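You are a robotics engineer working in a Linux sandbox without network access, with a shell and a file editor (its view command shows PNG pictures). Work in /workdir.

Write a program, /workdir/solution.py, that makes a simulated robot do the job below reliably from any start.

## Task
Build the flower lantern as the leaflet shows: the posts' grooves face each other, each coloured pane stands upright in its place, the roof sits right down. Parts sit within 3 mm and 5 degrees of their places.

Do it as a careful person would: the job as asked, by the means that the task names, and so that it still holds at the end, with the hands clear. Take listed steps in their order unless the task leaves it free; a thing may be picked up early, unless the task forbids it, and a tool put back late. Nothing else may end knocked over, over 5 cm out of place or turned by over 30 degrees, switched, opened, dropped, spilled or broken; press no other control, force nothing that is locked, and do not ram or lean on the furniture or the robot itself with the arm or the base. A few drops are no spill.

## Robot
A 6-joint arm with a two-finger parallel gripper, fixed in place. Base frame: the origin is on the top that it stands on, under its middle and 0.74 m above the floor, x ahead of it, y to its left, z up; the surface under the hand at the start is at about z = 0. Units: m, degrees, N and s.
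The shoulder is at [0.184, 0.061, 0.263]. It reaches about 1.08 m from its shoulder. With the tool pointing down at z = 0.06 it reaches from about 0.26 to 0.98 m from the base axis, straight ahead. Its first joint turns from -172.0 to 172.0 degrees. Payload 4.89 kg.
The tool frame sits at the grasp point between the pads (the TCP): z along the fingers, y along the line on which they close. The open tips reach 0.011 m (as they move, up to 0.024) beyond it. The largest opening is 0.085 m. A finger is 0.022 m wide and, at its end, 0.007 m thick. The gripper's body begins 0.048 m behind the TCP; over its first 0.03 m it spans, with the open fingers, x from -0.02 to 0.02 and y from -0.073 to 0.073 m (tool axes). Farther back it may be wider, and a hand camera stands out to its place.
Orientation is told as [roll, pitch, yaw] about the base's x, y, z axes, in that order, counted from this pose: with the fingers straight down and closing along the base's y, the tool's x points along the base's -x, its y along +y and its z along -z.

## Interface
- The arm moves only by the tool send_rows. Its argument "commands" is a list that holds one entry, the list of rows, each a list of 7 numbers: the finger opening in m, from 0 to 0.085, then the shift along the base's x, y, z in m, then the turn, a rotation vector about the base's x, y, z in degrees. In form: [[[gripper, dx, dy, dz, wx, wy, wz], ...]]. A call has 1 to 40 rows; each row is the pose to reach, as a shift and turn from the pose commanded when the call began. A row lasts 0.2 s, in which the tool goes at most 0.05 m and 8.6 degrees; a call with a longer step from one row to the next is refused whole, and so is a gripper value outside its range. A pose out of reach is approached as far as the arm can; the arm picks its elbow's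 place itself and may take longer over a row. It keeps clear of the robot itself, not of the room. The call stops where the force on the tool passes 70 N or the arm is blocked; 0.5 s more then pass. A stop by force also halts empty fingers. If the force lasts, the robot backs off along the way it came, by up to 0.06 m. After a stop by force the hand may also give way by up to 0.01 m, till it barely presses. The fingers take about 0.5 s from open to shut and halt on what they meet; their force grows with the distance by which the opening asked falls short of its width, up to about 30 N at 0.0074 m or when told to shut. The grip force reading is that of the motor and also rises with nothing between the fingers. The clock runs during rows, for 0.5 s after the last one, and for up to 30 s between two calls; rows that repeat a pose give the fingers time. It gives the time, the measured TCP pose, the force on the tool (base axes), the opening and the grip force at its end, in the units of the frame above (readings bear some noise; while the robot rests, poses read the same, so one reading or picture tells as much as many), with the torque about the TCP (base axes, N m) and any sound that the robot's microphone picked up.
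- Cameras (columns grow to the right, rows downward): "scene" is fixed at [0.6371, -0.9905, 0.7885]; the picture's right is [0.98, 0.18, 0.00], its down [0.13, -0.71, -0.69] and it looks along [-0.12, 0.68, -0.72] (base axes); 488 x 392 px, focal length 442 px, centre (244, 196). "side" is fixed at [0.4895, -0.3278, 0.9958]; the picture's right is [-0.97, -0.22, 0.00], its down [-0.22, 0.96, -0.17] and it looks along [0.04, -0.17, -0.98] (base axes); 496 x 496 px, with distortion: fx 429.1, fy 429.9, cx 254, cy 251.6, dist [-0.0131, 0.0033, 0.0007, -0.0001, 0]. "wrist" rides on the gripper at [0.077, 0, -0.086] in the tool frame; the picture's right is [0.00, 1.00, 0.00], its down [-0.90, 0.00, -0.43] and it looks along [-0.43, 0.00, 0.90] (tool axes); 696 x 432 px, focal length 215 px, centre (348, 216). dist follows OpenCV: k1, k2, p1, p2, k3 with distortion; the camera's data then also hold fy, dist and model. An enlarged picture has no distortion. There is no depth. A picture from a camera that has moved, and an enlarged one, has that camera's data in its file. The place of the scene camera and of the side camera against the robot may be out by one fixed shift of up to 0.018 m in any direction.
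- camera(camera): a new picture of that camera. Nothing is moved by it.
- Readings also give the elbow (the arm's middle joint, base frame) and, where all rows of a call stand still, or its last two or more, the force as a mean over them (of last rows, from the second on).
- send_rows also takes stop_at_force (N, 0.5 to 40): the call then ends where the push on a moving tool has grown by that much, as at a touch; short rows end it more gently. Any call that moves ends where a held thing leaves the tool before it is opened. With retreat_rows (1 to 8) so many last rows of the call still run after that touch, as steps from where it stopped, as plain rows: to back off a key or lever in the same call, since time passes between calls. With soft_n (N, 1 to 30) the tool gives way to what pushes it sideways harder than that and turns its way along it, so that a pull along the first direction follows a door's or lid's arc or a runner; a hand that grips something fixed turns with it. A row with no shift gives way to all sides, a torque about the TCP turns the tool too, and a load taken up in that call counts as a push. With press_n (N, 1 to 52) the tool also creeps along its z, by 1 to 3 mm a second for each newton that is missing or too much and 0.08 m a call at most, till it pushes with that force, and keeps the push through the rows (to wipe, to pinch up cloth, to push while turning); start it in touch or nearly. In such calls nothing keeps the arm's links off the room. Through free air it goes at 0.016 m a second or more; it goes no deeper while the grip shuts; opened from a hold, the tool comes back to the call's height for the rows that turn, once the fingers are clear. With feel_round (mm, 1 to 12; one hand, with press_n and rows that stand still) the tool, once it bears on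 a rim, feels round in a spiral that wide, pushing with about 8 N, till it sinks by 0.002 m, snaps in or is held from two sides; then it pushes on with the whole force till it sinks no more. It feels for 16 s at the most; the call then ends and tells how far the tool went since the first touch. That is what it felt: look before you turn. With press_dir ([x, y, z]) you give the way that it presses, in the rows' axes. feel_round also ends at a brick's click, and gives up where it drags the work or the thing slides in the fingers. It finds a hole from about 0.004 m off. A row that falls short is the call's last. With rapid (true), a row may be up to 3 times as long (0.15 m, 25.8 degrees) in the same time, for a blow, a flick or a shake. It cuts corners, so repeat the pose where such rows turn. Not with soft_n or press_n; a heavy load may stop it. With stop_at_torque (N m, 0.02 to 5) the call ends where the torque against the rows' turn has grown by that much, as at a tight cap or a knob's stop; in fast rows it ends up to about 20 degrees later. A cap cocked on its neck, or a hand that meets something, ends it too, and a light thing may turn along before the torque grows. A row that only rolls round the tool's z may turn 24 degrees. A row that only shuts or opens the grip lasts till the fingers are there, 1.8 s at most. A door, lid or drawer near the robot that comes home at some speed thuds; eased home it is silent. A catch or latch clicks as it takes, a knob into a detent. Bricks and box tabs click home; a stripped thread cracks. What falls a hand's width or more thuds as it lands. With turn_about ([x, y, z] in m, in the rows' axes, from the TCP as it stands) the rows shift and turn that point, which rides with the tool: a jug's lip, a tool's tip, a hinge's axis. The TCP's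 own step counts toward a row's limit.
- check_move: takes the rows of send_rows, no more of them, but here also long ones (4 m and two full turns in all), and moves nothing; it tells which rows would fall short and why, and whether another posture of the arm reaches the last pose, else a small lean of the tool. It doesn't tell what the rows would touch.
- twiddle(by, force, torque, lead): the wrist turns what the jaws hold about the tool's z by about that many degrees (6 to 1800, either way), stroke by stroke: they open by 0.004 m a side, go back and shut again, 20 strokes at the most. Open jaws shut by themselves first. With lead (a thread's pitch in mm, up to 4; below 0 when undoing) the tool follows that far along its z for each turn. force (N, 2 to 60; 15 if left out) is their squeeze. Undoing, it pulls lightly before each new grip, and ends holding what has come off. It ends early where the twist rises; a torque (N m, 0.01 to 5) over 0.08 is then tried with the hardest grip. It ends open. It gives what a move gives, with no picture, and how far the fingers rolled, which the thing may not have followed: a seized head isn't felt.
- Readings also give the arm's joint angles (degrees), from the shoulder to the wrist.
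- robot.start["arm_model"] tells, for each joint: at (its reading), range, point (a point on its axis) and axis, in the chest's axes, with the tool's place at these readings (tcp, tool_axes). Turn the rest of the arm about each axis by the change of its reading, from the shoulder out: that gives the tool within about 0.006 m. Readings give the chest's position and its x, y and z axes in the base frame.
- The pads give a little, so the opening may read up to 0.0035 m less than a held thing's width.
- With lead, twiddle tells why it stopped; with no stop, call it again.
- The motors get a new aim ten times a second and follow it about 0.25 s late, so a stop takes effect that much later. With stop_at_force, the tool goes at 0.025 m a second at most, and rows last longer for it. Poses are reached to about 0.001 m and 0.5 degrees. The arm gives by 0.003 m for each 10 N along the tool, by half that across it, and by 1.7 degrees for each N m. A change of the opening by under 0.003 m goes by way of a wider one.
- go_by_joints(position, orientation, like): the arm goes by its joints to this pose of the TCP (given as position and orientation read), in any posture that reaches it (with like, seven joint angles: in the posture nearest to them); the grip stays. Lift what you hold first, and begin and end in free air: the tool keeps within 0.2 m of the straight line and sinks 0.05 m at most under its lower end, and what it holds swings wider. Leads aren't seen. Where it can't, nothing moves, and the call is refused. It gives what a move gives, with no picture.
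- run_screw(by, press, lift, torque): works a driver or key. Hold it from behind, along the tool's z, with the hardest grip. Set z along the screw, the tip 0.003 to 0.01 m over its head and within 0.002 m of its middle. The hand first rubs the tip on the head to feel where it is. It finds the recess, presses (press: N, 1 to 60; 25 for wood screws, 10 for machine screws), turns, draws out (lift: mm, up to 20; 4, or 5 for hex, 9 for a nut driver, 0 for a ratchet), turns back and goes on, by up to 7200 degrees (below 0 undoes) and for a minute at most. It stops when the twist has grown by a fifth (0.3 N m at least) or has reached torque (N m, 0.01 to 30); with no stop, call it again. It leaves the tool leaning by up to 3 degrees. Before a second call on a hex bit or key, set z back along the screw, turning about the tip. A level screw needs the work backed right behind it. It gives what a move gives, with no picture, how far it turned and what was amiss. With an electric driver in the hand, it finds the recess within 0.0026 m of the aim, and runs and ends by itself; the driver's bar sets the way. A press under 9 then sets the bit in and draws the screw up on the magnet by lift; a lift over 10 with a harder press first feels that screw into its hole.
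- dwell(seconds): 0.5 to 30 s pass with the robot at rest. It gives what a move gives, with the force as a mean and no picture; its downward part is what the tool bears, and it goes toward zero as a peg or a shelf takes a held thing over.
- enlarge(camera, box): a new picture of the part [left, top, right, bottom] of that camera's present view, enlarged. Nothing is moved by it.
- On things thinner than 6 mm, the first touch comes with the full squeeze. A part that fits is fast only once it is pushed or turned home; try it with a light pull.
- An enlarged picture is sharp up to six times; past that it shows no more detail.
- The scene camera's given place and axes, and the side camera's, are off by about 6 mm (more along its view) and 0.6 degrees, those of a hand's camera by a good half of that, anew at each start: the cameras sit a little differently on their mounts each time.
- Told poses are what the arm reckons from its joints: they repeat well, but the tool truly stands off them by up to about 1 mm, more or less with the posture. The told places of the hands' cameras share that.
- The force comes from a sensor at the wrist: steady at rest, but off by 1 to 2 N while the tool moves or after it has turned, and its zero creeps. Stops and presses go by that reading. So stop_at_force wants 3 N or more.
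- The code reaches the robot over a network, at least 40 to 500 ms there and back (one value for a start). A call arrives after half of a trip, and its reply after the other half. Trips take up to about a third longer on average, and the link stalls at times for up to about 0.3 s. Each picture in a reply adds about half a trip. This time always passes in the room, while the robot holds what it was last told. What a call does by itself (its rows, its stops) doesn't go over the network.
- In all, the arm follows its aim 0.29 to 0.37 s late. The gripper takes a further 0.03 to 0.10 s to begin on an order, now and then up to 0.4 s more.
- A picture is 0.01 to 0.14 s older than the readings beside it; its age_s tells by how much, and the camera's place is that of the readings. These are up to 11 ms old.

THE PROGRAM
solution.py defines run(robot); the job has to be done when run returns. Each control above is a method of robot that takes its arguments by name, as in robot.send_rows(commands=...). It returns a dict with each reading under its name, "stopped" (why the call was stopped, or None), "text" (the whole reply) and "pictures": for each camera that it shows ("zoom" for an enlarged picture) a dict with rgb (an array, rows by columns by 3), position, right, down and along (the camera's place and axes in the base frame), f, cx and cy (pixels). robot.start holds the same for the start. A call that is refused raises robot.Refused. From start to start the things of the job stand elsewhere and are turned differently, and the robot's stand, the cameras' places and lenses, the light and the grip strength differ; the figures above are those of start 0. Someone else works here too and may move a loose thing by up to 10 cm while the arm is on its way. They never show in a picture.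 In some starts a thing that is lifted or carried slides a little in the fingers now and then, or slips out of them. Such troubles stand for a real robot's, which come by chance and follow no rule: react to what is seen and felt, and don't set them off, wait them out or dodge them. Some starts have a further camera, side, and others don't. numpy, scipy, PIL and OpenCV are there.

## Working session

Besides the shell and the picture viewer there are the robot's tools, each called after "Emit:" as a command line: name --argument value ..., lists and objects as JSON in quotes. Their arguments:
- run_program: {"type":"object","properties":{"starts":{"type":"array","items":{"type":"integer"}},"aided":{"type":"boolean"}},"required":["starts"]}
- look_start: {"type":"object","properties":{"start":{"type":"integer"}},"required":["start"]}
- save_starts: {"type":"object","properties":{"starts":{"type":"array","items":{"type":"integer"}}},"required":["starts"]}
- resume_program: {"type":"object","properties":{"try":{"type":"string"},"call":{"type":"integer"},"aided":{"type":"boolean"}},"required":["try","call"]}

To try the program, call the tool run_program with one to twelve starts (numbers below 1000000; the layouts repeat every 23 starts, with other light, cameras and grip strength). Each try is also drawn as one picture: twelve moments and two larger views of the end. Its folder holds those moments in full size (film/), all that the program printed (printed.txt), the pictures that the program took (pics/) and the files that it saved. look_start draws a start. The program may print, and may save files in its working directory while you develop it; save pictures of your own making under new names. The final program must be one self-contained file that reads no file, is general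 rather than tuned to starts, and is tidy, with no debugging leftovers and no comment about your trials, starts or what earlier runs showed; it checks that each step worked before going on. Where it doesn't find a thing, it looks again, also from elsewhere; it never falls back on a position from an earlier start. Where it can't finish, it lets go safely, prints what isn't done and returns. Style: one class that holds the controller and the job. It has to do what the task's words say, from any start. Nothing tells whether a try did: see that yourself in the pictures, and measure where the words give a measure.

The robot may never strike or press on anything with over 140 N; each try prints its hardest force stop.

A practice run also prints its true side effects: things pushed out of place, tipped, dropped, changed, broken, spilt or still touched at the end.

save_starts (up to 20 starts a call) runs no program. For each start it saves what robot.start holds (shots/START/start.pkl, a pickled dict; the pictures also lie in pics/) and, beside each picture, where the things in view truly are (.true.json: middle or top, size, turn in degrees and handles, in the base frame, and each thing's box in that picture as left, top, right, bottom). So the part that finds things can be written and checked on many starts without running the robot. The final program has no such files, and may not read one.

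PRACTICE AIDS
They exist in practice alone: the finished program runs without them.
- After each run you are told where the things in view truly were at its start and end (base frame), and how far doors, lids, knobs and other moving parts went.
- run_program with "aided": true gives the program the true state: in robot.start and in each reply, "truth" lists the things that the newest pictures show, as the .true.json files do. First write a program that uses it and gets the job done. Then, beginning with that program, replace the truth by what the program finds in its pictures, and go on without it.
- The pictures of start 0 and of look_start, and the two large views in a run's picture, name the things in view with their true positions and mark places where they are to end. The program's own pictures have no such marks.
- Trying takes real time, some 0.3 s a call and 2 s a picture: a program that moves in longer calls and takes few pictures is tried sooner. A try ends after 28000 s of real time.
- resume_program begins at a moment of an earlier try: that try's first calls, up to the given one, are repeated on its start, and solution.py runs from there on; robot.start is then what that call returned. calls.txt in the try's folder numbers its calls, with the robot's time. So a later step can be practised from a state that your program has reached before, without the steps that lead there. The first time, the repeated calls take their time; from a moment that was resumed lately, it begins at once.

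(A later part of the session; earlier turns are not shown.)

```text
joint angles: [-52.4, 73.6, 0.0, 3.1, 77.2, 89.9, -7.2]
elbow: [0.3139, -0.319, 0.383]
joints allow a turn about the tool's z of: [180.0, -160.0]
chest position: [-0.0001, 0.0, 0.2628]
chest axes: [[1.0, 0.0, 0.0], [0.0, 1.0, 0.0], [0.0, 0.0, 1.0]]
stopped in row 1: the held thing left the tool; the commanded pose is now the measured one
zoom paneheld 1.95 times; it has an f, cx and cy of its own 1.9
Traceback (most recent call last):
  File "solution.py", line 78, in run
    try: job(robot,a)
         ~~~^^^^^^^^^
  File "solution.py", line 152, in job
    a.go(B(sx*.043,sy*.043,.135),v=.005,stop_at_force=8)
    ~~~~^^^^^^^^^^^^^^^^^^^^^^^^^^^^^^^^^^^^^^^^^^^^^^^^
  File "solution.py", line 89, in go
    r=go0(*k,say=False,**kw)
  File "solution.py", line 20, in go
    r=s.r.send_rows(commands=[[[float(x) for x in q] for q in rows]],**kw)
Refused: the rows must be a list of 1 to 40 entries

start 104: the program ran to its end; ended at 236 s after 137 calls; force stops 0; side effects: none; picture: runs/007_start104/film.png
truly, at the start (base frame, m): lantern post middle [0.371, -0.287, 0.08], turned 45.0 degrees; lantern post middle [0.413, -0.33, 0.08], turned -45.0 degrees; lantern post middle [0.416, -0.241, 0.08], turned -135.0 degrees; lantern post middle [0.459, -0.284, 0.08], turned 135.0 degrees; pink flower pane middle [0.752, -0.528, 0.067], turned -45.0 degrees; yellow flower pane middle [0.675, -0.605, 0.067], turned -45.0 degrees; green flower pane middle [0.791, -0.489, 0.067], turned -45.0 degrees; blue flower pane middle [0.713, -0.566, 0.067], turned -45.0 degrees; battery candle middle [0.462, -0.487, 0.028], turned 123.0 degrees; lantern roof middle [0.552, -0.24, 0.038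], turned -45.0 degrees; lantern base middle [0.561, -0.429, 0.029], turned -45.0 degrees; lantern work board middle [0.6, -0.39, 0.017], turned -45.0 degrees
truly, at the end (base frame, m): lantern post middle [0.561, -0.49, 0.095], turned 45.0 degrees; lantern post middle [0.501, -0.429, 0.095], turned -45.0 degrees; lantern post middle [0.562, -0.368, 0.095], turned -135.0 degrees; lantern post middle [0.622, -0.429, 0.095], turned 135.0 degrees; pink flower pane middle [0.531, -0.46, 0.098], turned -45.0 degrees; yellow flower pane middle [0.593, -0.459, 0.098], turned 45.0 degrees; green flower pane middle [0.592, -0.399, 0.098], turned -45.0 degrees; blue flower pane middle [0.531, -0.399, 0.098], turned 45.0 degrees; battery candle middle [0.434, -0.518, 0.019], turned 128.0 degrees; lantern roof middle [0.562, -0.429, 0.182], turned -45.0 degrees; lantern base middle [0.562, -0.429, 0.029], turned -45.0 degrees; lantern work board middle [0.6, -0.39, 0.017], turned -45.0 degrees; lantern leaflet middle [0.798, -0.199, 0.133], turned -44.0 degrees
9.9, -96.4]
elbow: [0.227, -0.2009, 0.5981]
joints allow a turn about the tool's z of: [270.0, -70.0]
chest position: [0.0, 0.0001, 0.2629]
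chest axes: [[1.0, 0.0, 0.0], [0.0, 1.0, 0.0], [0.0, 0.0, 1.0]]
stopped in row 31: the force on the tool changed by as much as was asked; the commanded pose now lies on the row's line, as far along as the tool got
EXTRA 189.8 ['mean force: [0.24, -0.02, -0.02]']
EXTRA 191.4 ['mean force: [-0.51, 0.15, -0.38]']
zoom panein 2.76 times; it has an f, cx and cy of its own 1.0
EXTRA 198.0 ['mean force: [3.55, 1.07, -0.49]']
EXTRA 202.8 ['mean force: [2.27, 0.87, -1.26]']
zoom paneheld 1.95 times; it has an f, cx and cy of its own 1.3
time: 210.2
position: [0.5321, -0.4596, 0.1406]
orientation: [-0.5, 0.1, -45.2]
ft_force: [-0.1, 0.7, 0.2]
ft_torque: [-0.11, -0.03, 0.01]
gripper_width: 0.0029
grasp_force: 24.0
joint angles: [-55.8, 33.2, 0.0, 93.8, 127.0, 90.5, -10.6]
elbow: [0.1971, -0.188, 0.6191]
joints allow a turn about the tool's z of: [180.0, -160.0]
chest position: [0.0, 0.0001, 0.2629]
chest axes: [[1.0, 0.0, 0.0], [0.0, 1.0, 0.0], [0.0, 0.0, 1.0]]
stopped in row 31: the force on the tool changed by as much as was asked; the commanded pose now lies on the row's line, as far along as the tool got
EXTRA 211.4 ['mean force: [-0.32, 0.51, -0.45]']
EXTRA 213.0 ['mean force: [-0.58, 0.49, -0.02]']
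zoom panein 2.77 times; it has an f, cx and cy of its own 1.0
EXTRA 216.8 ['mean force: [-2.98, 0.06, 0.42]']
cam over2 1.4
EXTRA 222.1 ['mean force: [0.61, -0.09, -0.58]']
zoom roofabove 2.59 times; it has an f, cx and cy of its own 1.0
EXTRA 225.5 ['mean force: [-0.33, -0.04, 0.21]']
EXTRA 230.2 ['mean force: [0.46, 0.08, -2.71]']
zoom roofheld 1.84 times; it has an f, cx and cy of its own 1.2
time: 233.1
position: [0.5614, -0.4278, 0.2127]
orientation: [-0.3, -0.2, -45.1]
ft_force: [-0.1, -0.4, -3.0]
ft_torque: [0.08, -0.02, 0.0]
gripper_width: 0.0249
grasp_force: 28.4
joint angles: [-52.1, 27.9, 0.0, 90.2, 118.3, 90.3, -7.0]
elbow: [0.188, -0.1531, 0.6389]
joints allow a turn about the tool's z of: [180.0, -160.0]
chest position: [0.0, 0.0001, 0.2629]
chest axes: [[1.0, 0.0, -0.0001], [0.0, 1.0, 0.0], [0.0001, 0.0, 1.0]]
stopped in row 10: the force on the tool changed by as much as was asked; the commanded pose now lies on the row's line, as far along as the tool got
EXTRA 234.3 ['mean force: [0.28, -0.54, -1.29]']
EXTRA 235.9 ['mean force: [-0.88, 0.23, -0.71]']
zoom roofon 2.75 times; it has an f, cx and cy of its own 1.0

start 105: the program ran to its end; ended at 218 s after 137 calls; force stops 0; side effects: none; picture: runs/007_start105/film.png
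truly, at the start (base frame, m): lantern post middle [0.371, -0.216, 0.08], turned 45.0 degrees; lantern post middle [0.413, -0.259, 0.08], turned -45.0 degrees; lantern post middle [0.416, -0.17, 0.08], turned -135.0 degrees; lantern post middle [0.459, -0.213, 0.08], turned 135.0 degrees; pink flower pane middle [0.752, -0.457, 0.067], turned -45.0 degrees; yellow flower pane middle [0.675, -0.535, 0.067], turned -45.0 degrees; green flower pane middle [0.791, -0.418, 0.067], turned -45.0 degrees; blue flower pane middle [0.713, -0.496, 0.067], turned -45.0 degrees; battery candle middle [0.621, -0.578, 0.028], turned -35.0 degrees; lantern roof middle [0.552, -0.169, 0.038], turned -45.0 degrees; lantern base middle [0.561, -0.358, 0.029], turned -45.0 degrees; lantern work board middle [0.6, -0.319, 0.017], turned -45.0 degrees; lantern leaflet middle [0.775, -0.104, 0.133], turned -46.0 degrees
truly, at the end (base frame, m): lantern post middle [0.562, -0.419, 0.095], turned 45.0 degrees; lantern post middle [0.501, -0.358, 0.095], turned -45.0 degrees; lantern post middle [0.562, -0.297, 0.095], turned -135.0 degrees; lantern post middle [0.622, -0.358, 0.095], turned 135.0 degrees; pink flower pane middle [0.532, -0.388, 0.098], turned -45.0 degrees; yellow flower pane middle [0.592, -0.389, 0.098], turned 45.0 degrees; green flower pane middle [0.593, -0.328, 0.098], turned -45.0 degrees; blue flower pane middle [0.532, -0.327, 0.098], turned 45.0 degrees; battery candle middle [0.562, -0.357, 0.07], turned -34.0 degrees; lantern roof middle [0.562, -0.358, 0.182], turned -45.0 degrees; lantern base middle [0.562, -0.358, 0.029], turned -45.0 degrees; lantern work board middle [0.6, -0.319, 0.017], turned -45.0 degrees; lantern leaflet middle [0.775, -0.104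, 0.133], turned -46.0 degrees
.1, 0.0, 93.9, 127.0, 89.9, -92.7]
elbow: [0.221, -0.168, 0.6189]
joints allow a turn about the tool's z of: [260.0, -80.0]
chest position: [-0.0, 0.0, 0.263]
chest axes: [[1.0, 0.0, 0.0], [0.0, 1.0, 0.0], [0.0, 0.0, 1.0]]
stopped in row 31: the force on the tool changed by as much as was asked; the commanded pose now lies on the row's line, as far along as the tool got
EXTRA 173.8 ['mean force: [-0.45, 0.34, 0.23]']
EXTRA 175.2 ['mean force: [-0.02, 0.52, 0.37]']
zoom panein 2.75 times; it has an f, cx and cy of its own 1.3
EXTRA 181.5 ['mean force: [3.82, -2.31, -0.04]']
EXTRA 186.1 ['mean force: [3.49, -2.97, -0.57]']
zoom paneheld 1.95 times; it has an f, cx and cy of its own 1.3
time: 193.2
position: [0.5314, -0.3888, 0.141]
orientation: [0.0, 0.1, -45.0]
ft_force: [-0.4, 0.1, 0.7]
ft_torque: [-0.01, -0.05, 0.0]
gripper_width: 0.0028
grasp_force: 36.6
joint angles: [-52.1, 27.9, 0.0, 102.7, 130.5, 90.1, -7.1]
elbow: [0.188, -0.153, 0.638]
joints allow a turn about the tool's z of: [180.0, -160.0]
chest position: [-0.0, 0.0, 0.263]
chest axes: [[1.0, 0.0, 0.0], [0.0, 1.0, 0.0], [0.0, 0.0, 1.0]]
stopped in row 31: the force on the tool changed by as much as was asked; the commanded pose now lies on the row's line, as far along as the tool got
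EXTRA 194.7 ['mean force: [-0.06, -0.03, -0.23]']
EXTRA 196.2 ['mean force: [-0.63, 0.42, -0.03]']
zoom panein 2.75 times; it has an f, cx and cy of its own 0.9
EXTRA 199.7 ['mean force: [-4.22, 2.88, 0.34]']
cam over2 1.4
EXTRA 204.7 ['mean force: [-0.06, 0.38, -0.61]']
zoom roofabove 2.59 times; it has an f, cx and cy of its own 1.0
EXTRA 208.3 ['mean force: [-0.86, -0.25, 0.24]']
EXTRA 212.7 ['mean force: [-0.29, -0.24, -2.85]']
zoom roofheld 1.85 times; it has an f, cx and cy of its own 1.1
time: 215.4
position: [0.5617, -0.3575, 0.2129]
orientation: [0.1, 0.1, -45.2]
ft_force: [0.1, -0.2, -2.2]
ft_torque: [0.02, 0.0, 0.01]
gripper_width: 0.0248
grasp_force: 41.4
joint angles: [-48.0, 22.8, 0.0, 97.9, 120.6, 89.9, -2.9]
elbow: [0.1751, -0.1181, 0.655]
joints allow a turn about the tool's z of: [170.0, -170.0]
chest position: [-0.0, 0.0, 0.263]
chest axes: [[1.0, 0.0, 0.0], [0.0, 1.0, 0.0], [0.0, 0.0, 1.0]]
stopped in row 10: the force on the tool changed by as much as was asked; the commanded pose now lies on the row's line, as far along as the tool got
EXTRA 216.4 ['mean force: [-0.02, -0.27, -0.54]']
EXTRA 217.9 ['mean force: [-0.4, 0.13, -0.04]']
zoom roofon 2.75 times; it has an f, cx and cy of its own 1.3

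start 106: the program ran to its end; ended at 225 s after 130 calls; force stops 0; side effects: none; picture: runs/007_start106/film.png
truly, at the start (base frame, m): lantern post middle [0.371, -0.287, 0.08], turned 45.0 degrees; lantern post middle [0.413, -0.33, 0.08], turned -45.0 degrees; lantern post middle [0.416, -0.241, 0.08], turned -135.0 degrees; lantern post middle [0.459, -0.284, 0.08], turned 135.0 degrees; pink flower pane middle [0.752, -0.528, 0.067], turned -45.0 degrees; yellow flower pane middle [0.675, -0.605, 0.067], turned -45.0 degrees; green flower pane middle [0.791, -0.489, 0.067], turned -45.0 degrees; blue flower pane middle [0.713, -0.566, 0.067], turned -45.0 degrees; battery candle middle [0.374, -0.351, 0.033], turned -40.0 degrees; lantern roof middle [0.552, -0.24, 0.038], turned -45.0 degrees; lantern base middle [0.561, -0.429, 0.029], turned -45.0 degrees
truly, at the end (base frame, m): lantern post middle [0.561, -0.489, 0.095], turned 45.0 degrees; lantern post middle [0.5, -0.429, 0.095], turned -45.0 degrees; lantern post middle [0.561, -0.368, 0.095], turned -135.0 degrees; lantern post middle [0.622, -0.429, 0.095], turned 135.0 degrees; pink flower pane middle [0.531, -0.46, 0.098], turned -45.0 degrees; yellow flower pane middle [0.592, -0.458, 0.098], turned 45.0 degrees; green flower pane middle [0.592, -0.399, 0.098], turned -45.0 degrees; blue flower pane middle [0.531, -0.398, 0.098], turned 45.0 degrees; battery candle middle [0.374, -0.351, 0.033], turned -40.0 degrees; lantern roof middle [0.561, -0.428, 0.182], turned -45.0 degrees; lantern base middle [0.561, -0.429, 0.029], turned -45.0 degrees; lantern work board middle [0.6, -0.39, 0.017], turned -45.0 degrees; lantern leaflet middle [0.767, -0.157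, 0.133], turned -45.0 degrees
85.5, 123.5, 90.1, -96.8]
elbow: [0.2268, -0.201, 0.5989]
joints allow a turn about the tool's z of: [270.0, -70.0]
chest position: [-0.0, -0.0001, 0.2632]
chest axes: [[1.0, 0.0, 0.0], [0.0, 1.0, 0.0], [0.0, 0.0, 1.0]]
stopped in row 31: the force on the tool changed by as much as was asked; the commanded pose now lies on the row's line, as far along as the tool got
EXTRA 177.9 ['mean force: [-0.2, 0.21, 0.24]']
EXTRA 179.5 ['mean force: [-0.4, 0.61, -0.4]']
zoom panein 2.76 times; it has an f, cx and cy of its own 1.2
EXTRA 186.2 ['mean force: [5.71, 3.21, -0.97]']
EXTRA 191.0 ['mean force: [4.92, 3.09, -1.87]']
zoom paneheld 1.95 times; it has an f, cx and cy of its own 1.2
time: 198.3
position: [0.5302, -0.4594, 0.1404]
orientation: [0.0, 0.1, -44.8]
ft_force: [0.3, -0.2, 1.0]
ft_torque: [0.0, 0.02, 0.02]
gripper_width: 0.0027
grasp_force: 26.6
joint angles: [-56.1, 33.0, 0.0, 94.2, 127.1, 90.0, -11.3]
elbow: [0.1949, -0.1878, 0.62]
joints allow a turn about the tool's z of: [180.0, -160.0]
chest position: [-0.0, -0.0001, 0.2632]
chest axes: [[1.0, 0.0, 0.0], [0.0, 1.0, 0.0], [0.0, 0.0, 1.0]]
stopped in row 31: the force on the tool changed by as much as was asked; the commanded pose now lies on the row's line, as far along as the tool got
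EXTRA 199.5 ['mean force: [0.2, -0.13, 0.58]']
EXTRA 201.1 ['mean force: [-0.45, 0.2, 0.23]']
zoom panein 2.76 times; it has an f, cx and cy of its own 1.2
EXTRA 205.0 ['mean force: [-6.18, -2.92, 0.84]']
cam over2 1.2
EXTRA 210.2 ['mean force: [0.22, -0.19, -0.07]']
zoom roofabove 2.59 times; it has an f, cx and cy of its own 1.6
EXTRA 214.4 ['mean force: [-0.32, 0.15, 0.74]']
EXTRA 219.0 ['mean force: [0.04, -0.53, -2.41]']
zoom roofheld 1.84 times; it has an f, cx and cy of its own 0.9
time: 221.9
position: [0.5608, -0.4278, 0.2132]
orientation: [-0.2, -0.1, -44.9]
ft_force: [0.0, -0.6, -1.9]
ft_torque: [0.04, -0.01, -0.01]
gripper_width: 0.025
grasp_force: 32.0
joint angles: [-52.2, 27.8, 0.0, 90.2, 118.1, 90.2, -7.3]
elbow: [0.187, -0.1521, 0.6391]
joints allow a turn about the tool's z of: [180.0, -160.0]
chest position: [-0.0, -0.0001, 0.2632]
chest axes: [[1.0, 0.0, 0.0], [0.0, 1.0, 0.0], [0.0, 0.0, 1.0]]
stopped in row 10: the force on the tool changed by as much as was asked; the commanded pose now lies on the row's line, as far along as the tool got
EXTRA 223.1 ['mean force: [0.27, -0.65, -0.44]']
EXTRA 224.7 ['mean force: [-0.25, 0.26, 0.12]']
zoom roofon 2.75 times; it has an f, cx and cy of its own 1.0

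start 108: the program ran to its end; ended at 227 s after 130 calls; force stops 0; side effects: none; picture: runs/007_start108/film.png
truly, at the start (base frame, m): lantern post middle [0.264, -0.393, 0.08], turned 45.0 degrees; lantern post middle [0.307, -0.436, 0.08], turned -45.0 degrees; lantern post middle [0.31, -0.347, 0.08], turned -135.0 degrees; lantern post middle [0.353, -0.39, 0.08], turned 135.0 degrees; pink flower pane middle [0.646, -0.634, 0.067], turned -45.0 degrees; yellow flower pane middle [0.568, -0.711, 0.067], turned -45.0 degrees; green flower pane middle [0.685, -0.595, 0.067], turned -45.0 degrees; blue flower pane middle [0.607, -0.672, 0.067], turned -45.0 degrees; battery candle middle [0.677, -0.53, 0.033], turned -64.0 degrees; lantern roof middle [0.446, -0.346, 0.038], turned -45.0 degrees
truly, at the end (base frame, m): lantern post middle [0.456, -0.595, 0.095], turned 45.0 degrees; lantern post middle [0.395, -0.534, 0.095], turned -45.0 degrees; lantern post middle [0.456, -0.474, 0.095], turned -135.0 degrees; lantern post middle [0.517, -0.535, 0.095], turned 135.0 degrees; pink flower pane middle [0.426, -0.565, 0.098], turned -45.0 degrees; yellow flower pane middle [0.486, -0.565, 0.098], turned 45.0 degrees; green flower pane middle [0.486, -0.505, 0.098], turned -45.0 degrees; blue flower pane middle [0.425, -0.504, 0.098], turned 45.0 degrees; battery candle middle [0.677, -0.53, 0.033], turned -64.0 degrees; lantern roof middle [0.456, -0.535, 0.182], turned -45.0 degrees; lantern base middle [0.455, -0.535, 0.029], turned -45.0 degrees; lantern work board middle [0.494, -0.496, 0.017], turned -45.0 degrees; lantern leaflet middle [0.747, -0.355, 0.133], turned -47.0 degrees
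4.2, 122.9, 89.9, -109.0]
elbow: [0.1831, -0.2351, 0.5949]
joints allow a turn about the tool's z of: [280.0, -60.0]
chest position: [0.0001, -0.0, 0.263]
chest axes: [[1.0, 0.0, 0.0], [0.0, 1.0, 0.0], [0.0, 0.0, 1.0]]
stopped in row 31: the force on the tool changed by as much as was asked; the commanded pose now lies on the row's line, as far along as the tool got
EXTRA 179.5 ['mean force: [0.05, 0.18, 0.36]']
EXTRA 181.1 ['mean force: [-0.34, 0.47, 0.05]']
zoom panein 2.74 times; it has an f, cx and cy of its own 1.5
EXTRA 187.8 ['mean force: [-1.66, -1.35, 1.65]']
EXTRA 192.7 ['mean force: [-2.16, -1.33, 0.85]']
zoom paneheld 1.95 times; it has an f, cx and cy of its own 1.2
time: 200.0
position: [0.426, -0.5646, 0.141]
orientation: [-0.2, 0.1, -44.8]
ft_force: [-0.1, 0.0, 1.8]
ft_torque: [0.02, 0.01, 0.01]
gripper_width: 0.0028
grasp_force: 35.9
joint angles: [-68.5, 34.7, 0.0, 91.2, 125.8, 90.2, -23.6]
elbow: [0.1551, -0.2221, 0.6131]
joints allow a turn about the tool's z of: [190.0, -150.0]
chest position: [0.0001, -0.0, 0.263]
chest axes: [[1.0, 0.0, 0.0], [0.0, 1.0, 0.0], [0.0, 0.0, 1.0]]
stopped in row 31: the force on the tool changed by as much as was asked; the commanded pose now lies on the row's line, as far along as the tool got
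EXTRA 201.3 ['mean force: [-0.06, 0.07, 0.71]']
EXTRA 202.9 ['mean force: [-0.18, 0.46, 0.19]']
zoom panein 2.75 times; it has an f, cx and cy of its own 1.4
EXTRA 206.8 ['mean force: [0.93, 1.47, -1.07]']
cam over2 1.3
EXTRA 212.1 ['mean force: [0.32, -0.44, 0.55]']
zoom roofabove 2.58 times; it has an f, cx and cy of its own 1.8
EXTRA 215.7 ['mean force: [-0.13, 0.41, 1.0]']
EXTRA 220.4 ['mean force: [0.2, -0.56, -2.42]']
zoom roofheld 1.84 times; it has an f, cx and cy of its own 1.4
time: 223.4
position: [0.4557, -0.5353, 0.2129]
orientation: [-0.2, -0.1, -44.9]
ft_force: [0.0, 0.5, -1.6]
ft_torque: [-0.06, -0.01, -0.01]
gripper_width: 0.0248
grasp_force: 41.6
joint angles: [-65.1, 28.7, 0.0, 88.9, 117.8, 90.2, -20.2]
elbow: [0.152, -0.1819, 0.6359]
joints allow a turn about the tool's z of: [190.0, -150.0]
chest position: [0.0001, -0.0, 0.263]
chest axes: [[1.0, 0.0, 0.0], [0.0, 1.0, 0.0], [0.0, 0.0, 1.0]]
stopped in row 10: the force on the tool changed by as much as was asked; the commanded pose now lies on the row's line, as far along as the tool got
EXTRA 224.6 ['mean force: [-0.07, 0.14, -0.09]']
EXTRA 226.2 ['mean force: [-0.03, 0.66, 0.42]']
zoom roofon 2.75 times; it has an f, cx and cy of its own 1.1

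start 109: the program ran to its end; ended at 227 s after 137 calls; force stops 0; side effects: none; picture: runs/007_start109/film.png
truly, at the start (base frame, m): lantern post middle [0.3, -0.358, 0.08], turned 45.0 degrees; lantern post middle [0.342, -0.4, 0.08], turned -45.0 degrees; lantern post middle [0.346, -0.312, 0.08], turned -135.0 degrees; lantern post middle [0.388, -0.354, 0.08], turned 135.0 degrees; pink flower pane middle [0.682, -0.598, 0.067], turned -45.0 degrees; yellow flower pane middle [0.604, -0.676, 0.067], turned -45.0 degrees; green flower pane middle [0.721, -0.559, 0.067], turned -45.0 degrees; blue flower pane middle [0.643, -0.637, 0.067], turned -45.0 degrees; battery candle middle [0.562, -0.397, 0.033], turned 164.0 degrees; lantern roof middle [0.482, -0.31, 0.038], turned -45.0 degrees; lantern base middle [0.491, -0.499, 0.029], turned -45.0 degrees
truly, at the end (base frame, m): lantern post middle [0.491, -0.56, 0.095], turned 45.0 degrees; lantern post middle [0.43, -0.499, 0.095], turned -45.0 degrees; lantern post middle [0.491, -0.438, 0.095], turned -135.0 degrees; lantern post middle [0.551, -0.499, 0.095], turned 135.0 degrees; pink flower pane middle [0.461, -0.53, 0.098], turned -45.0 degrees; yellow flower pane middle [0.605, -0.676, 0.067], turned -45.0 degrees; green flower pane middle [0.522, -0.469, 0.098], turned -45.0 degrees; blue flower pane middle [0.46, -0.468, 0.098], turned 45.0 degrees; battery candle middle [0.491, -0.499, 0.067], turned 163.0 degrees; lantern roof middle [0.491, -0.499, 0.182], turned -45.0 degrees; lantern base middle [0.491, -0.499, 0.029], turned -45.0 degrees; lantern work board middle [0.53, -0.46, 0.017], turned -45.0 degrees; lantern leaflet middle [0.661, -0.213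, 0.133], turned -46.0 degrees
 allow a turn about the tool's z of: [190.0, -160.0]
chest position: [-0.0001, 0.0001, 0.263]
chest axes: [[1.0, 0.0, 0.0], [0.0, 1.0, -0.0001], [0.0, 0.0001, 1.0]]
stopped in row 8: the held thing left the tool; the commanded pose is now the measured one
EXTRA 172.9 ['mean force: [-0.13, 0.21, 0.01]']
zoom paneheld 1.95 times; it has an f, cx and cy of its own 1.5
EXTRA 181.2 ['mean force: [-0.03, 0.26, 0.27]']
EXTRA 182.8 ['mean force: [-0.39, 0.51, 0.6]']
zoom panein 2.73 times; it has an f, cx and cy of its own 0.9
EXTRA 189.5 ['mean force: [2.55, 3.14, 1.61]']
EXTRA 194.2 ['mean force: [2.35, 3.82, 0.88]']
zoom paneheld 1.95 times; it has an f, cx and cy of its own 1.6
time: 201.4
position: [0.4603, -0.5291, 0.1406]
orientation: [0.1, 0.1, -44.7]
ft_force: [-0.2, -0.8, 1.7]
ft_torque: [0.03, -0.05, 0.01]
gripper_width: 0.003
grasp_force: 20.5
joint angles: [-64.5, 33.7, 0.0, 92.9, 126.5, 90.0, -19.8]
elbow: [0.168, -0.2098, 0.6169]
joints allow a turn about the tool's z of: [190.0, -150.0]
chest position: [-0.0001, 0.0001, 0.263]
chest axes: [[1.0, 0.0, 0.0], [0.0, 1.0, 0.0], [0.0, 0.0, 1.0]]
stopped in row 31: the force on the tool changed by as much as was asked; the commanded pose now lies on the row's line, as far along as the tool got
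EXTRA 202.6 ['mean force: [-0.36, -0.46, 0.57]']
EXTRA 204.2 ['mean force: [-0.43, 0.16, 0.5]']
zoom panein 2.75 times; it has an f, cx and cy of its own 1.4
EXTRA 207.9 ['mean force: [-3.29, -3.33, -1.11]']
cam over2 1.6
EXTRA 213.0 ['mean force: [0.03, -0.49, 0.26]']
zoom roofabove 2.58 times; it has an f, cx and cy of its own 1.6
EXTRA 216.5 ['mean force: [-0.51, -0.62, 0.56]']
EXTRA 221.1 ['mean force: [-0.4, -0.65, -2.5]']
zoom roofheld 1.84 times; it has an f, cx and cy of its own 1.1
time: 223.9
position: [0.4917, -0.4997, 0.2129]
orientation: [0.1, -0.2, -44.8]
ft_force: [0.0, 0.0, -1.6]
ft_torque: [-0.03, 0.02, 0.0]
gripper_width: 0.0248
grasp_force: 24.3
joint angles: [-60.9, 28.0, 0.0, 90.0, 118.1, 89.9, -16.1]
elbow: [0.163, -0.1709, 0.6382]
joints allow a turn about the tool's z of: [190.0, -160.0]
chest position: [-0.0001, 0.0001, 0.263]
chest axes: [[1.0, 0.0, 0.0], [0.0, 1.0, 0.0], [0.0, 0.0, 1.0]]
stopped in row 10: the force on the tool changed by as much as was asked; the commanded pose now lies on the row's line, as far along as the tool got
EXTRA 225.1 ['mean force: [0.17, -0.03, -0.48]']
EXTRA 226.7 ['mean force: [0.0, 0.31, 0.09]']
zoom roofon 2.75 times; it has an f, cx and cy of its own 1.6

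start 110: the program ran to its end; ended at 267 s after 137 calls; force stops 0; side effects: none; picture: runs/007_start110/film.png
truly, at the start (base frame, m): lantern post middle [0.335, -0.322, 0.08], turned 45.0 degrees; lantern post middle [0.378, -0.365, 0.08], turned -45.0 degrees; lantern post middle [0.381, -0.276, 0.08], turned -135.0 degrees; lantern post middle [0.424, -0.319, 0.08], turned 135.0 degrees; pink flower pane middle [0.717, -0.563, 0.067], turned -45.0 degrees; yellow flower pane middle [0.639, -0.641, 0.067], turned -45.0 degrees; green flower pane middle [0.756, -0.524, 0.067], turned -45.0 degrees; blue flower pane middle [0.678, -0.602, 0.067], turned -45.0 degrees; battery candle middle [0.494, -0.592, 0.028], turned -67.0 degrees; lantern roof middle [0.517, -0.275, 0.038], turned -45.0 degrees; lantern base middle [0.526, -0.464, 0.029], turned -45.0 degrees; lantern work board middle [0.565, -0.425, 0.017], turned -45.0 degrees; lantern leaflet middle [0.731, -0.194, 0.133], turned -46.0 degrees
truly, at the end (base frame, m): lantern post middle [0.526, -0.525, 0.095], turned 45.0 degrees; lantern post middle [0.466, -0.464, 0.095], turned -45.0 degrees; lantern post middle [0.526, -0.403, 0.095], turned -135.0 degrees; lantern post middle [0.587, -0.464, 0.095], turned 135.0 degrees; pink flower pane middle [0.496, -0.495, 0.098], turned -45.0 degrees; yellow flower pane middle [0.557, -0.494, 0.098], turned 45.0 degrees; green flower pane middle [0.557, -0.434, 0.098], turned -45.0 degrees; blue flower pane middle [0.496, -0.433, 0.098], turned 45.0 degrees; battery candle middle [0.526, -0.464, 0.069], turned -68.0 degrees; lantern roof middle [0.527, -0.464, 0.182], turned -45.0 degrees; lantern base middle [0.526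, -0.464, 0.029], turned -45.0 degrees; lantern work board middle [0.565, -0.425, 0.017], turned -45.0 degrees; lantern leaflet middle [0.731, -0.194, 0.133], turned -46.0 degrees
, 85.7, 123.7, 90.2, -100.8]
elbow: [0.212, -0.212, 0.5992]
joints allow a turn about the tool's z of: [270.0, -70.0]
chest position: [0.0, -0.0001, 0.263]
chest axes: [[1.0, 0.0, 0.0], [0.0, 1.0, 0.0], [0.0, 0.0, 1.0]]
stopped in row 31: the force on the tool changed by as much as was asked; the commanded pose now lies on the row's line, as far along as the tool got
EXTRA 214.2 ['mean force: [0.43, 0.47, -0.32]']
EXTRA 216.0 ['mean force: [-0.05, 0.75, 0.2]']
zoom panein 2.75 times; it has an f, cx and cy of its own 1.9
EXTRA 223.5 ['mean force: [-2.87, -1.1, 0.75]']
EXTRA 228.7 ['mean force: [-3.45, -0.68, -0.41]']
zoom paneheld 1.95 times; it has an f, cx and cy of its own 1.1
time: 236.6
position: [0.4964, -0.4949, 0.1408]
orientation: [0.0, 0.0, -45.1]
ft_force: [0.3, 0.1, 0.4]
ft_torque: [-0.04, 0.02, 0.01]
gripper_width: 0.0028
grasp_force: 35.8
joint angles: [-60.3, 33.2, 0.0, 93.7, 127.0, 90.0, -15.2]
elbow: [0.1809, -0.199, 0.6189]
joints allow a turn about the tool's z of: [190.0, -160.0]
chest position: [0.0, -0.0001, 0.263]
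chest axes: [[1.0, 0.0, 0.0], [0.0, 1.0, 0.0], [0.0, 0.0, 1.0]]
stopped in row 31: the force on the tool changed by as much as was asked; the commanded pose now lies on the row's line, as far along as the tool got
EXTRA 237.9 ['mean force: [0.3, -0.34, 0.05]']
EXTRA 239.7 ['mean force: [0.09, 0.11, 0.52]']
zoom panein 2.75 times; it has an f, cx and cy of its own 1.3
EXTRA 244.0 ['mean force: [2.67, 0.94, 0.5]']
cam over2 0.9
EXTRA 250.0 ['mean force: [0.27, -0.24, -0.37]']
zoom roofabove 2.59 times; it has an f, cx and cy of its own 1.2
EXTRA 254.3 ['mean force: [-0.48, -0.8, 0.8]']
EXTRA 259.3 ['mean force: [0.08, -0.68, -1.66]']
zoom roofheld 1.84 times; it has an f, cx and cy of its own 1.5
time: 262.8
position: [0.5264, -0.4639, 0.213]
orientation: [-0.1, 0.0, -44.9]
ft_force: [-0.4, -1.1, -3.1]
ft_torque: [0.15, -0.07, 0.01]
gripper_width: 0.0248
grasp_force: 40.8
joint angles: [-56.5, 27.7, 0.0, 90.3, 118.1, 90.1, -11.7]
elbow: [0.1749, -0.1612, 0.6389]
joints allow a turn about the tool's z of: [180.0, -160.0]
chest position: [0.0, -0.0001, 0.263]
chest axes: [[1.0, 0.0, 0.0], [0.0, 1.0, 0.0], [0.0, 0.0, 1.0]]
stopped in row 10: the force on the tool changed by as much as was asked; the commanded pose now lies on the row's line, as far along as the tool got
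EXTRA 264.2 ['mean force: [0.24, -0.84, -1.04]']
EXTRA 266.0 ['mean force: [-0.16, -0.42, -0.59]']
zoom roofon 2.75 times; it has an f, cx and cy of its own 1.1

start 111: the program ran to its end; ended at 210 s after 137 calls; force stops 0; side effects: none; picture: runs/007_start111/film.png
truly, at the start (base frame, m): lantern post middle [0.335, -0.393, 0.08], turned 45.0 degrees; lantern post middle [0.378, -0.436, 0.08], turned -45.0 degrees; lantern post middle [0.381, -0.347, 0.08], turned -135.0 degrees; lantern post middle [0.424, -0.39, 0.08], turned 135.0 degrees; pink flower pane middle [0.717, -0.634, 0.067], turned -45.0 degrees; yellow flower pane middle [0.639, -0.711, 0.067], turned -45.0 degrees; green flower pane middle [0.756, -0.595, 0.067], turned -45.0 degrees; blue flower pane middle [0.678, -0.672, 0.067], turned -45.0 degrees; battery candle middle [0.607, -0.598, 0.033], turned 139.0 degrees; lantern roof middle [0.517, -0.346, 0.038], turned -45.0 degrees; lantern base middle [0.526, -0.535, 0.029], turned -45.0 degrees; lantern work board middle [0.565, -0.496, 0.017], turned -45.0 degrees; lantern leaflet middle [0.759, -0.287, 0.133], turned -45.0 degrees
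truly, at the end (base frame, m): lantern post middle [0.521, -0.579, 0.095], turned 49.0 degrees; lantern post middle [0.456, -0.522, 0.095], turned -41.0 degrees; lantern post middle [0.513, -0.457, 0.095], turned -131.0 degrees; lantern post middle [0.577, -0.514, 0.095], turned 139.0 degrees; pink flower pane middle [0.716, -0.634, 0.067], turned -45.0 degrees; yellow flower pane middle [0.606, -0.596, 0.017], turned 45.0 degrees; green flower pane middle [0.756, -0.592, 0.067], turned -45.0 degrees; blue flower pane middle [0.51, -0.509, 0.081], turned 8.0 degrees; battery candle middle [0.517, -0.52, 0.067], turned 148.0 degrees; lantern roof middle [0.518, -0.343, 0.038], turned -45.0 degrees; lantern base middle [0.517, -0.518, 0.029], turned -41.0 degrees; lantern work board middle [0.565, -0.496, 0.017], turned -45.0 degrees; lantern leaflet middle [0.759, -0.287, 0.133], turned -45.0 degrees
]
time: 172.1
position: [0.7164, -0.6322, 0.2229]
orientation: [-0.1, -2.1, -43.3]
ft_force: [1.0, 1.1, -1.3]
ft_torque: [-0.24, 0.06, -0.12]
gripper_width: 0.0
grasp_force: 36.0
joint angles: [-52.4, 74.9, 0.0, 2.2, 79.3, 89.8, -9.1]
elbow: [0.3161, -0.321, 0.3739]
out of reach, approached as far as the arm can: row 6 (row 6: joint 3 at its end (1 is at the shoulder); short by 0.023 m and 0.0 degrees)
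joints allow a turn about the tool's z of: [180.0, -160.0]
chest position: [0.0, 0.0, 0.263]
chest axes: [[1.0, 0.0, 0.0], [0.0, 1.0, 0.0], [0.0, 0.0, 1.0]]
stopped in row 7: the held thing left the tool; the commanded pose is now the measured one
EXTRA 174.5 ['mean force: [0.48, 0.96, -1.56]']
zoom paneheld 1.94 times; it has an f, cx and cy of its own 1.6
time: 181.6
position: [0.4966, -0.5667, 0.1417]
orientation: [-0.2, -2.2, -43.3]
ft_force: [-0.3, -1.3, 2.1]
ft_torque: [0.02, -0.04, 0.02]
gripper_width: 0.0
grasp_force: 36.1
joint angles: [-63.4, 38.7, 0.0, 84.5, 125.3, 89.4, -20.0]
elbow: [0.1848, -0.234, 0.5951]
joints allow a turn about the tool's z of: [190.0, -150.0]
chest position: [0.0, 0.0, 0.263]
chest axes: [[1.0, 0.0, 0.0], [0.0, 1.0, 0.0], [0.0, 0.0, 1.0]]
stopped in row 31: the force on the tool changed by as much as was asked; the commanded pose now lies on the row's line, as far along as the tool got
EXTRA 182.7 ['mean force: [-0.53, -1.39, 1.27]']
EXTRA 184.1 ['mean force: [-0.55, 0.01, 0.51]']
zoom panein 2.75 times; it has an f, cx and cy of its own 1.6
EXTRA 187.7 ['mean force: [-1.49, -0.78, 0.97]']
cam over2 1.5
EXTRA 192.5 ['mean force: [0.05, -0.37, 0.26]']
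zoom roofabove 2.57 times; it has an f, cx and cy of its own 1.2
EXTRA 196.1 ['mean force: [-0.32, 0.44, 2.08]']
EXTRA 198.4 ['heard: thud']
time: 199.5
position: [0.5189, -0.3834, 0.2501]
orientation: [-0.1, -2.3, -43.2]
ft_force: [-0.1, 0.0, 0.3]
ft_torque: [0.02, -0.05, -0.01]
gripper_width: 0.0
grasp_force: 35.8
joint angles: [-52.9, 17.1, 0.0, 100.4, 119.8, 89.7, -9.7]
elbow: [0.141, -0.096, 0.6691]
joints allow a turn about the tool's z of: [180.0, -160.0]
chest position: [0.0, -0.0002, 0.263]
chest axes: [[1.0, -0.0004, 0.0], [0.0004, 1.0, 0.0], [0.0, 0.0, 1.0]]
stopped in row 3: the held thing left the tool; the commanded pose is now the measured one
zoom roofheld 1.84 times; it has an f, cx and cy of its own 1.5
EXTRA 207.9 ['mean force: [-0.49, 0.48, 0.53]']
EXTRA 209.5 ['mean force: [-0.57, -0.2, 0.44]']
zoom roofon 2.72 times; it has an f, cx and cy of its own 1.0

start 112: the program ran to its end; ended at 209 s after 130 calls; force stops 0; side effects: none; picture: runs/007_start112/film.png
truly, at the start (base frame, m): lantern post middle [0.371, -0.287, 0.08], turned 45.0 degrees; lantern post middle [0.413, -0.33, 0.08], turned -45.0 degrees; lantern post middle [0.416, -0.241, 0.08], turned -135.0 degrees; lantern post middle [0.459, -0.284, 0.08], turned 135.0 degrees; pink flower pane middle [0.752, -0.528, 0.067], turned -45.0 degrees; yellow flower pane middle [0.675, -0.605, 0.067], turned -45.0 degrees; green flower pane middle [0.791, -0.489, 0.067], turned -45.0 degrees; blue flower pane middle [0.713, -0.566, 0.067], turned -45.0 degrees; battery candle middle [0.783, -0.403, 0.033], turned -12.0 degrees; lantern roof middle [0.552, -0.24, 0.038], turned -45.0 degrees; lantern base middle [0.561, -0.429, 0.029], turned -45.0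 degrees; lantern work board middle [0.6, -0.39, 0.017], turned -45.0 degrees; lantern leaflet middle [0.786, -0.188, 0.133], turned -45.0 degrees
truly, at the end (base frame, m): lantern post middle [0.562, -0.489, 0.095], turned 45.0 degrees; lantern post middle [0.501, -0.428, 0.095], turned -45.0 degrees; lantern post middle [0.561, -0.368, 0.095], turned -135.0 degrees; lantern post middle [0.622, -0.428, 0.095], turned 135.0 degrees; pink flower pane middle [0.531, -0.459, 0.098], turned -45.0 degrees; yellow flower pane middle [0.592, -0.458, 0.098], turned 45.0 degrees; green flower pane middle [0.79, -0.489, 0.067], turned -45.0 degrees; blue flower pane middle [0.531, -0.397, 0.098], turned 45.0 degrees; battery candle middle [0.784, -0.403, 0.033], turned -12.0 degrees; lantern roof middle [0.562, -0.429, 0.182], turned -45.0 degrees; lantern base middle [0.562, -0.428, 0.029], turned -45.0 degrees; lantern work board middle [0.6, -0.39, 0.017], turned -45.0 degrees; lantern leaflet middle [0.786, -0.188, 0.133], turned -45.0 degrees
 85.0, 123.0, 90.0, -96.5]
elbow: [0.228, -0.2019, 0.597]
joints allow a turn about the tool's z of: [270.0, -70.0]
chest position: [0.0001, -0.0, 0.263]
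chest axes: [[1.0, 0.0, 0.0], [0.0, 1.0, 0.0], [0.0, 0.0, 1.0]]
stopped in row 31: the force on the tool changed by as much as was asked; the commanded pose now lies on the row's line, as far along as the tool got
EXTRA 165.7 ['mean force: [-0.15, 0.46, -0.03]']
EXTRA 167.2 ['mean force: [-0.69, 0.55, 0.19]']
zoom panein 2.75 times; it has an f, cx and cy of its own 1.6
EXTRA 173.4 ['mean force: [-1.19, -0.95, 2.35]']
EXTRA 177.9 ['mean force: [-1.4, -0.63, 0.32]']
zoom paneheld 1.95 times; it has an f, cx and cy of its own 1.2
time: 185.0
position: [0.5311, -0.4594, 0.1436]
orientation: [0.0, 0.0, -44.9]
ft_force: [-0.2, 0.1, 1.4]
ft_torque: [-0.03, -0.04, 0.02]
gripper_width: 0.0028
grasp_force: 32.4
joint angles: [-56.1, 32.8, 0.0, 94.0, 126.8, 90.0, -11.1]
elbow: [0.194, -0.1869, 0.6202]
joints allow a turn about the tool's z of: [180.0, -160.0]
chest position: [0.0001, -0.0, 0.263]
chest axes: [[1.0, 0.0, 0.0], [0.0, 1.0, 0.0], [0.0, 0.0, 1.0]]
stopped in row 31: the force on the tool changed by as much as was asked; the commanded pose now lies on the row's line, as far along as the tool got
EXTRA 186.1 ['mean force: [-0.63, 0.12, 0.45]']
EXTRA 187.5 ['mean force: [-0.52, 0.44, -0.01]']
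zoom panein 2.75 times; it has an f, cx and cy of its own 1.3
EXTRA 191.2 ['mean force: [0.45, 0.99, -0.62]']
cam over2 1.5
EXTRA 196.2 ['mean force: [-0.11, -0.11, -0.16]']
zoom roofabove 2.59 times; it has an f, cx and cy of its own 2.0
EXTRA 199.5 ['mean force: [-0.14, 0.1, 0.97]']
EXTRA 203.9 ['mean force: [-0.37, -0.62, -2.47]']
zoom roofheld 1.84 times; it has an f, cx and cy of its own 1.7
time: 206.7
position: [0.5615, -0.4284, 0.2133]
orientation: [0.1, -0.1, -44.9]
ft_force: [0.4, 0.3, -1.5]
ft_torque: [-0.04, 0.08, 0.01]
gripper_width: 0.0249
grasp_force: 38.1
joint angles: [-52.3, 27.9, 0.0, 90.0, 118.0, 89.9, -7.4]
elbow: [0.1871, -0.153, 0.639]
joints allow a turn about the tool's z of: [180.0, -160.0]
chest position: [0.0001, -0.0, 0.263]
chest axes: [[1.0, 0.0, 0.0], [0.0, 1.0, 0.0], [0.0, 0.0, 1.0]]
stopped in row 10: the force on the tool changed by as much as was asked; the commanded pose now lies on the row's line, as far along as the tool got
EXTRA 207.8 ['mean force: [-0.07, 0.3, -0.29]']
EXTRA 209.2 ['mean force: [0.22, 0.68, 0.25]']
zoom roofon 2.75 times; it has an f, cx and cy of its own 1.4

start 113: the program ran to its end; ended at 227 s after 137 calls; force stops 0; side effects: none; picture: runs/007_start113/film.png
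truly, at the start (base frame, m): lantern post middle [0.335, -0.252, 0.08], turned 45.0 degrees; lantern post middle [0.378, -0.294, 0.08], turned -45.0 degrees; lantern post middle [0.381, -0.206, 0.08], turned -135.0 degrees; lantern post middle [0.424, -0.248, 0.08], turned 135.0 degrees; pink flower pane middle [0.717, -0.492, 0.067], turned -45.0 degrees; yellow flower pane middle [0.639, -0.57, 0.067], turned -45.0 degrees; green flower pane middle [0.756, -0.453, 0.067], turned -45.0 degrees; blue flower pane middle [0.678, -0.531, 0.067], turned -45.0 degrees; battery candle middle [0.496, -0.565, 0.024], turned -136.0 degrees; lantern roof middle [0.474, -0.165, 0.038], turned -124.0 degrees; lantern base middle [0.526, -0.393, 0.029], turned -45.0 degrees; lantern leaflet middle [0.759, -0.155, 0.133], turned -44.0 degrees; lantern work board middle [0.565, -0.354, 0.017], turned -45.0 degrees
truly, at the end (base frame, m): lantern post middle [0.526, -0.454, 0.095], turned 45.0 degrees; lantern post middle [0.465, -0.393, 0.095], turned -45.0 degrees; lantern post middle [0.526, -0.332, 0.095], turned -135.0 degrees; lantern post middle [0.587, -0.393, 0.095], turned 135.0 degrees; pink flower pane middle [0.496, -0.424, 0.098], turned -45.0 degrees; yellow flower pane middle [0.557, -0.423, 0.098], turned 45.0 degrees; green flower pane middle [0.557, -0.363, 0.098], turned -45.0 degrees; blue flower pane middle [0.496, -0.362, 0.098], turned 45.0 degrees; battery candle middle [0.526, -0.393, 0.067], turned -136.0 degrees; lantern roof middle [0.526, -0.394, 0.182], turned -135.0 degrees; lantern base middle [0.526, -0.393, 0.029], turned -45.0 degrees; lantern work board middle [0.565, -0.354, 0.017], turned -45.0 degrees; lantern leaflet middle [0.759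, -0.155, 0.133], turned -44.0 degrees
27.8, 90.0, -97.2]
elbow: [0.205, -0.1761, 0.6221]
joints allow a turn about the tool's z of: [270.0, -70.0]
chest position: [-0.0002, 0.0001, 0.263]
chest axes: [[1.0, 0.0, 0.0], [0.0, 1.0, 0.0], [0.0, 0.0, 1.0]]
stopped in row 31: the force on the tool changed by as much as was asked; the commanded pose now lies on the row's line, as far along as the tool got
EXTRA 182.0 ['mean force: [-0.13, 0.45, 0.63]']
EXTRA 183.5 ['mean force: [-0.31, 0.23, 0.23]']
zoom panein 2.76 times; it has an f, cx and cy of its own 1.4
EXTRA 189.9 ['mean force: [1.29, -1.5, -0.72]']
EXTRA 194.7 ['mean force: [0.47, -1.38, -1.34]']
zoom paneheld 1.95 times; it has an f, cx and cy of its own 1.1
time: 201.8
position: [0.4958, -0.4228, 0.141]
orientation: [-0.1, 0.0, -45.0]
ft_force: [0.0, -0.1, 1.1]
ft_torque: [-0.04, -0.02, 0.02]
gripper_width: 0.0028
grasp_force: 25.0
joint angles: [-56.8, 27.5, 0.0, 103.5, 131.0, 90.1, -11.8]
elbow: [0.1729, -0.16, 0.6403]
joints allow a turn about the tool's z of: [180.0, -160.0]
chest position: [-0.0002, 0.0001, 0.263]
chest axes: [[1.0, 0.0, 0.0], [0.0, 1.0, 0.0], [0.0, 0.0, 1.0]]
stopped in row 31: the force on the tool changed by as much as was asked; the commanded pose now lies on the row's line, as far along as the tool got
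EXTRA 203.0 ['mean force: [0.04, 0.02, 0.05]']
EXTRA 204.5 ['mean force: [-0.49, 0.61, -0.03]']
zoom panein 2.76 times; it has an f, cx and cy of its own 1.0
EXTRA 208.4 ['mean force: [-1.4, 1.66, 1.12]']
cam over2 1.1
EXTRA 213.0 ['mean force: [-0.2, 0.25, -0.04]']
zoom roofabove 2.59 times; it has an f, cx and cy of its own 1.0
EXTRA 216.2 ['mean force: [-0.38, 0.85, 0.65]']
EXTRA 220.9 ['mean force: [-0.08, -0.34, -2.49]']
zoom roofheld 1.84 times; it has an f, cx and cy of its own 1.2
time: 223.7
position: [0.5265, -0.3936, 0.2132]
orientation: [0.1, -0.3, -45.1]
ft_force: [0.2, 0.1, -2.2]
ft_torque: [-0.02, 0.01, 0.01]
gripper_width: 0.0248
grasp_force: 29.7
joint angles: [-52.9, 21.9, 0.0, 99.2, 121.4, 89.9, -7.8]
elbow: [0.1609, -0.122, 0.6572]
joints allow a turn about the tool's z of: [180.0, -160.0]
chest position: [-0.0002, 0.0001, 0.263]
chest axes: [[1.0, 0.0, 0.0], [0.0, 1.0, 0.0], [0.0, 0.0, 1.0]]
stopped in row 10: the force on the tool changed by as much as was asked; the commanded pose now lies on the row's line, as far along as the tool got
EXTRA 224.9 ['mean force: [0.22, 0.13, -0.77]']
EXTRA 226.4 ['mean force: [0.13, 0.27, -0.16]']
zoom roofon 2.75 times; it has an f, cx and cy of its own 1.2
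```

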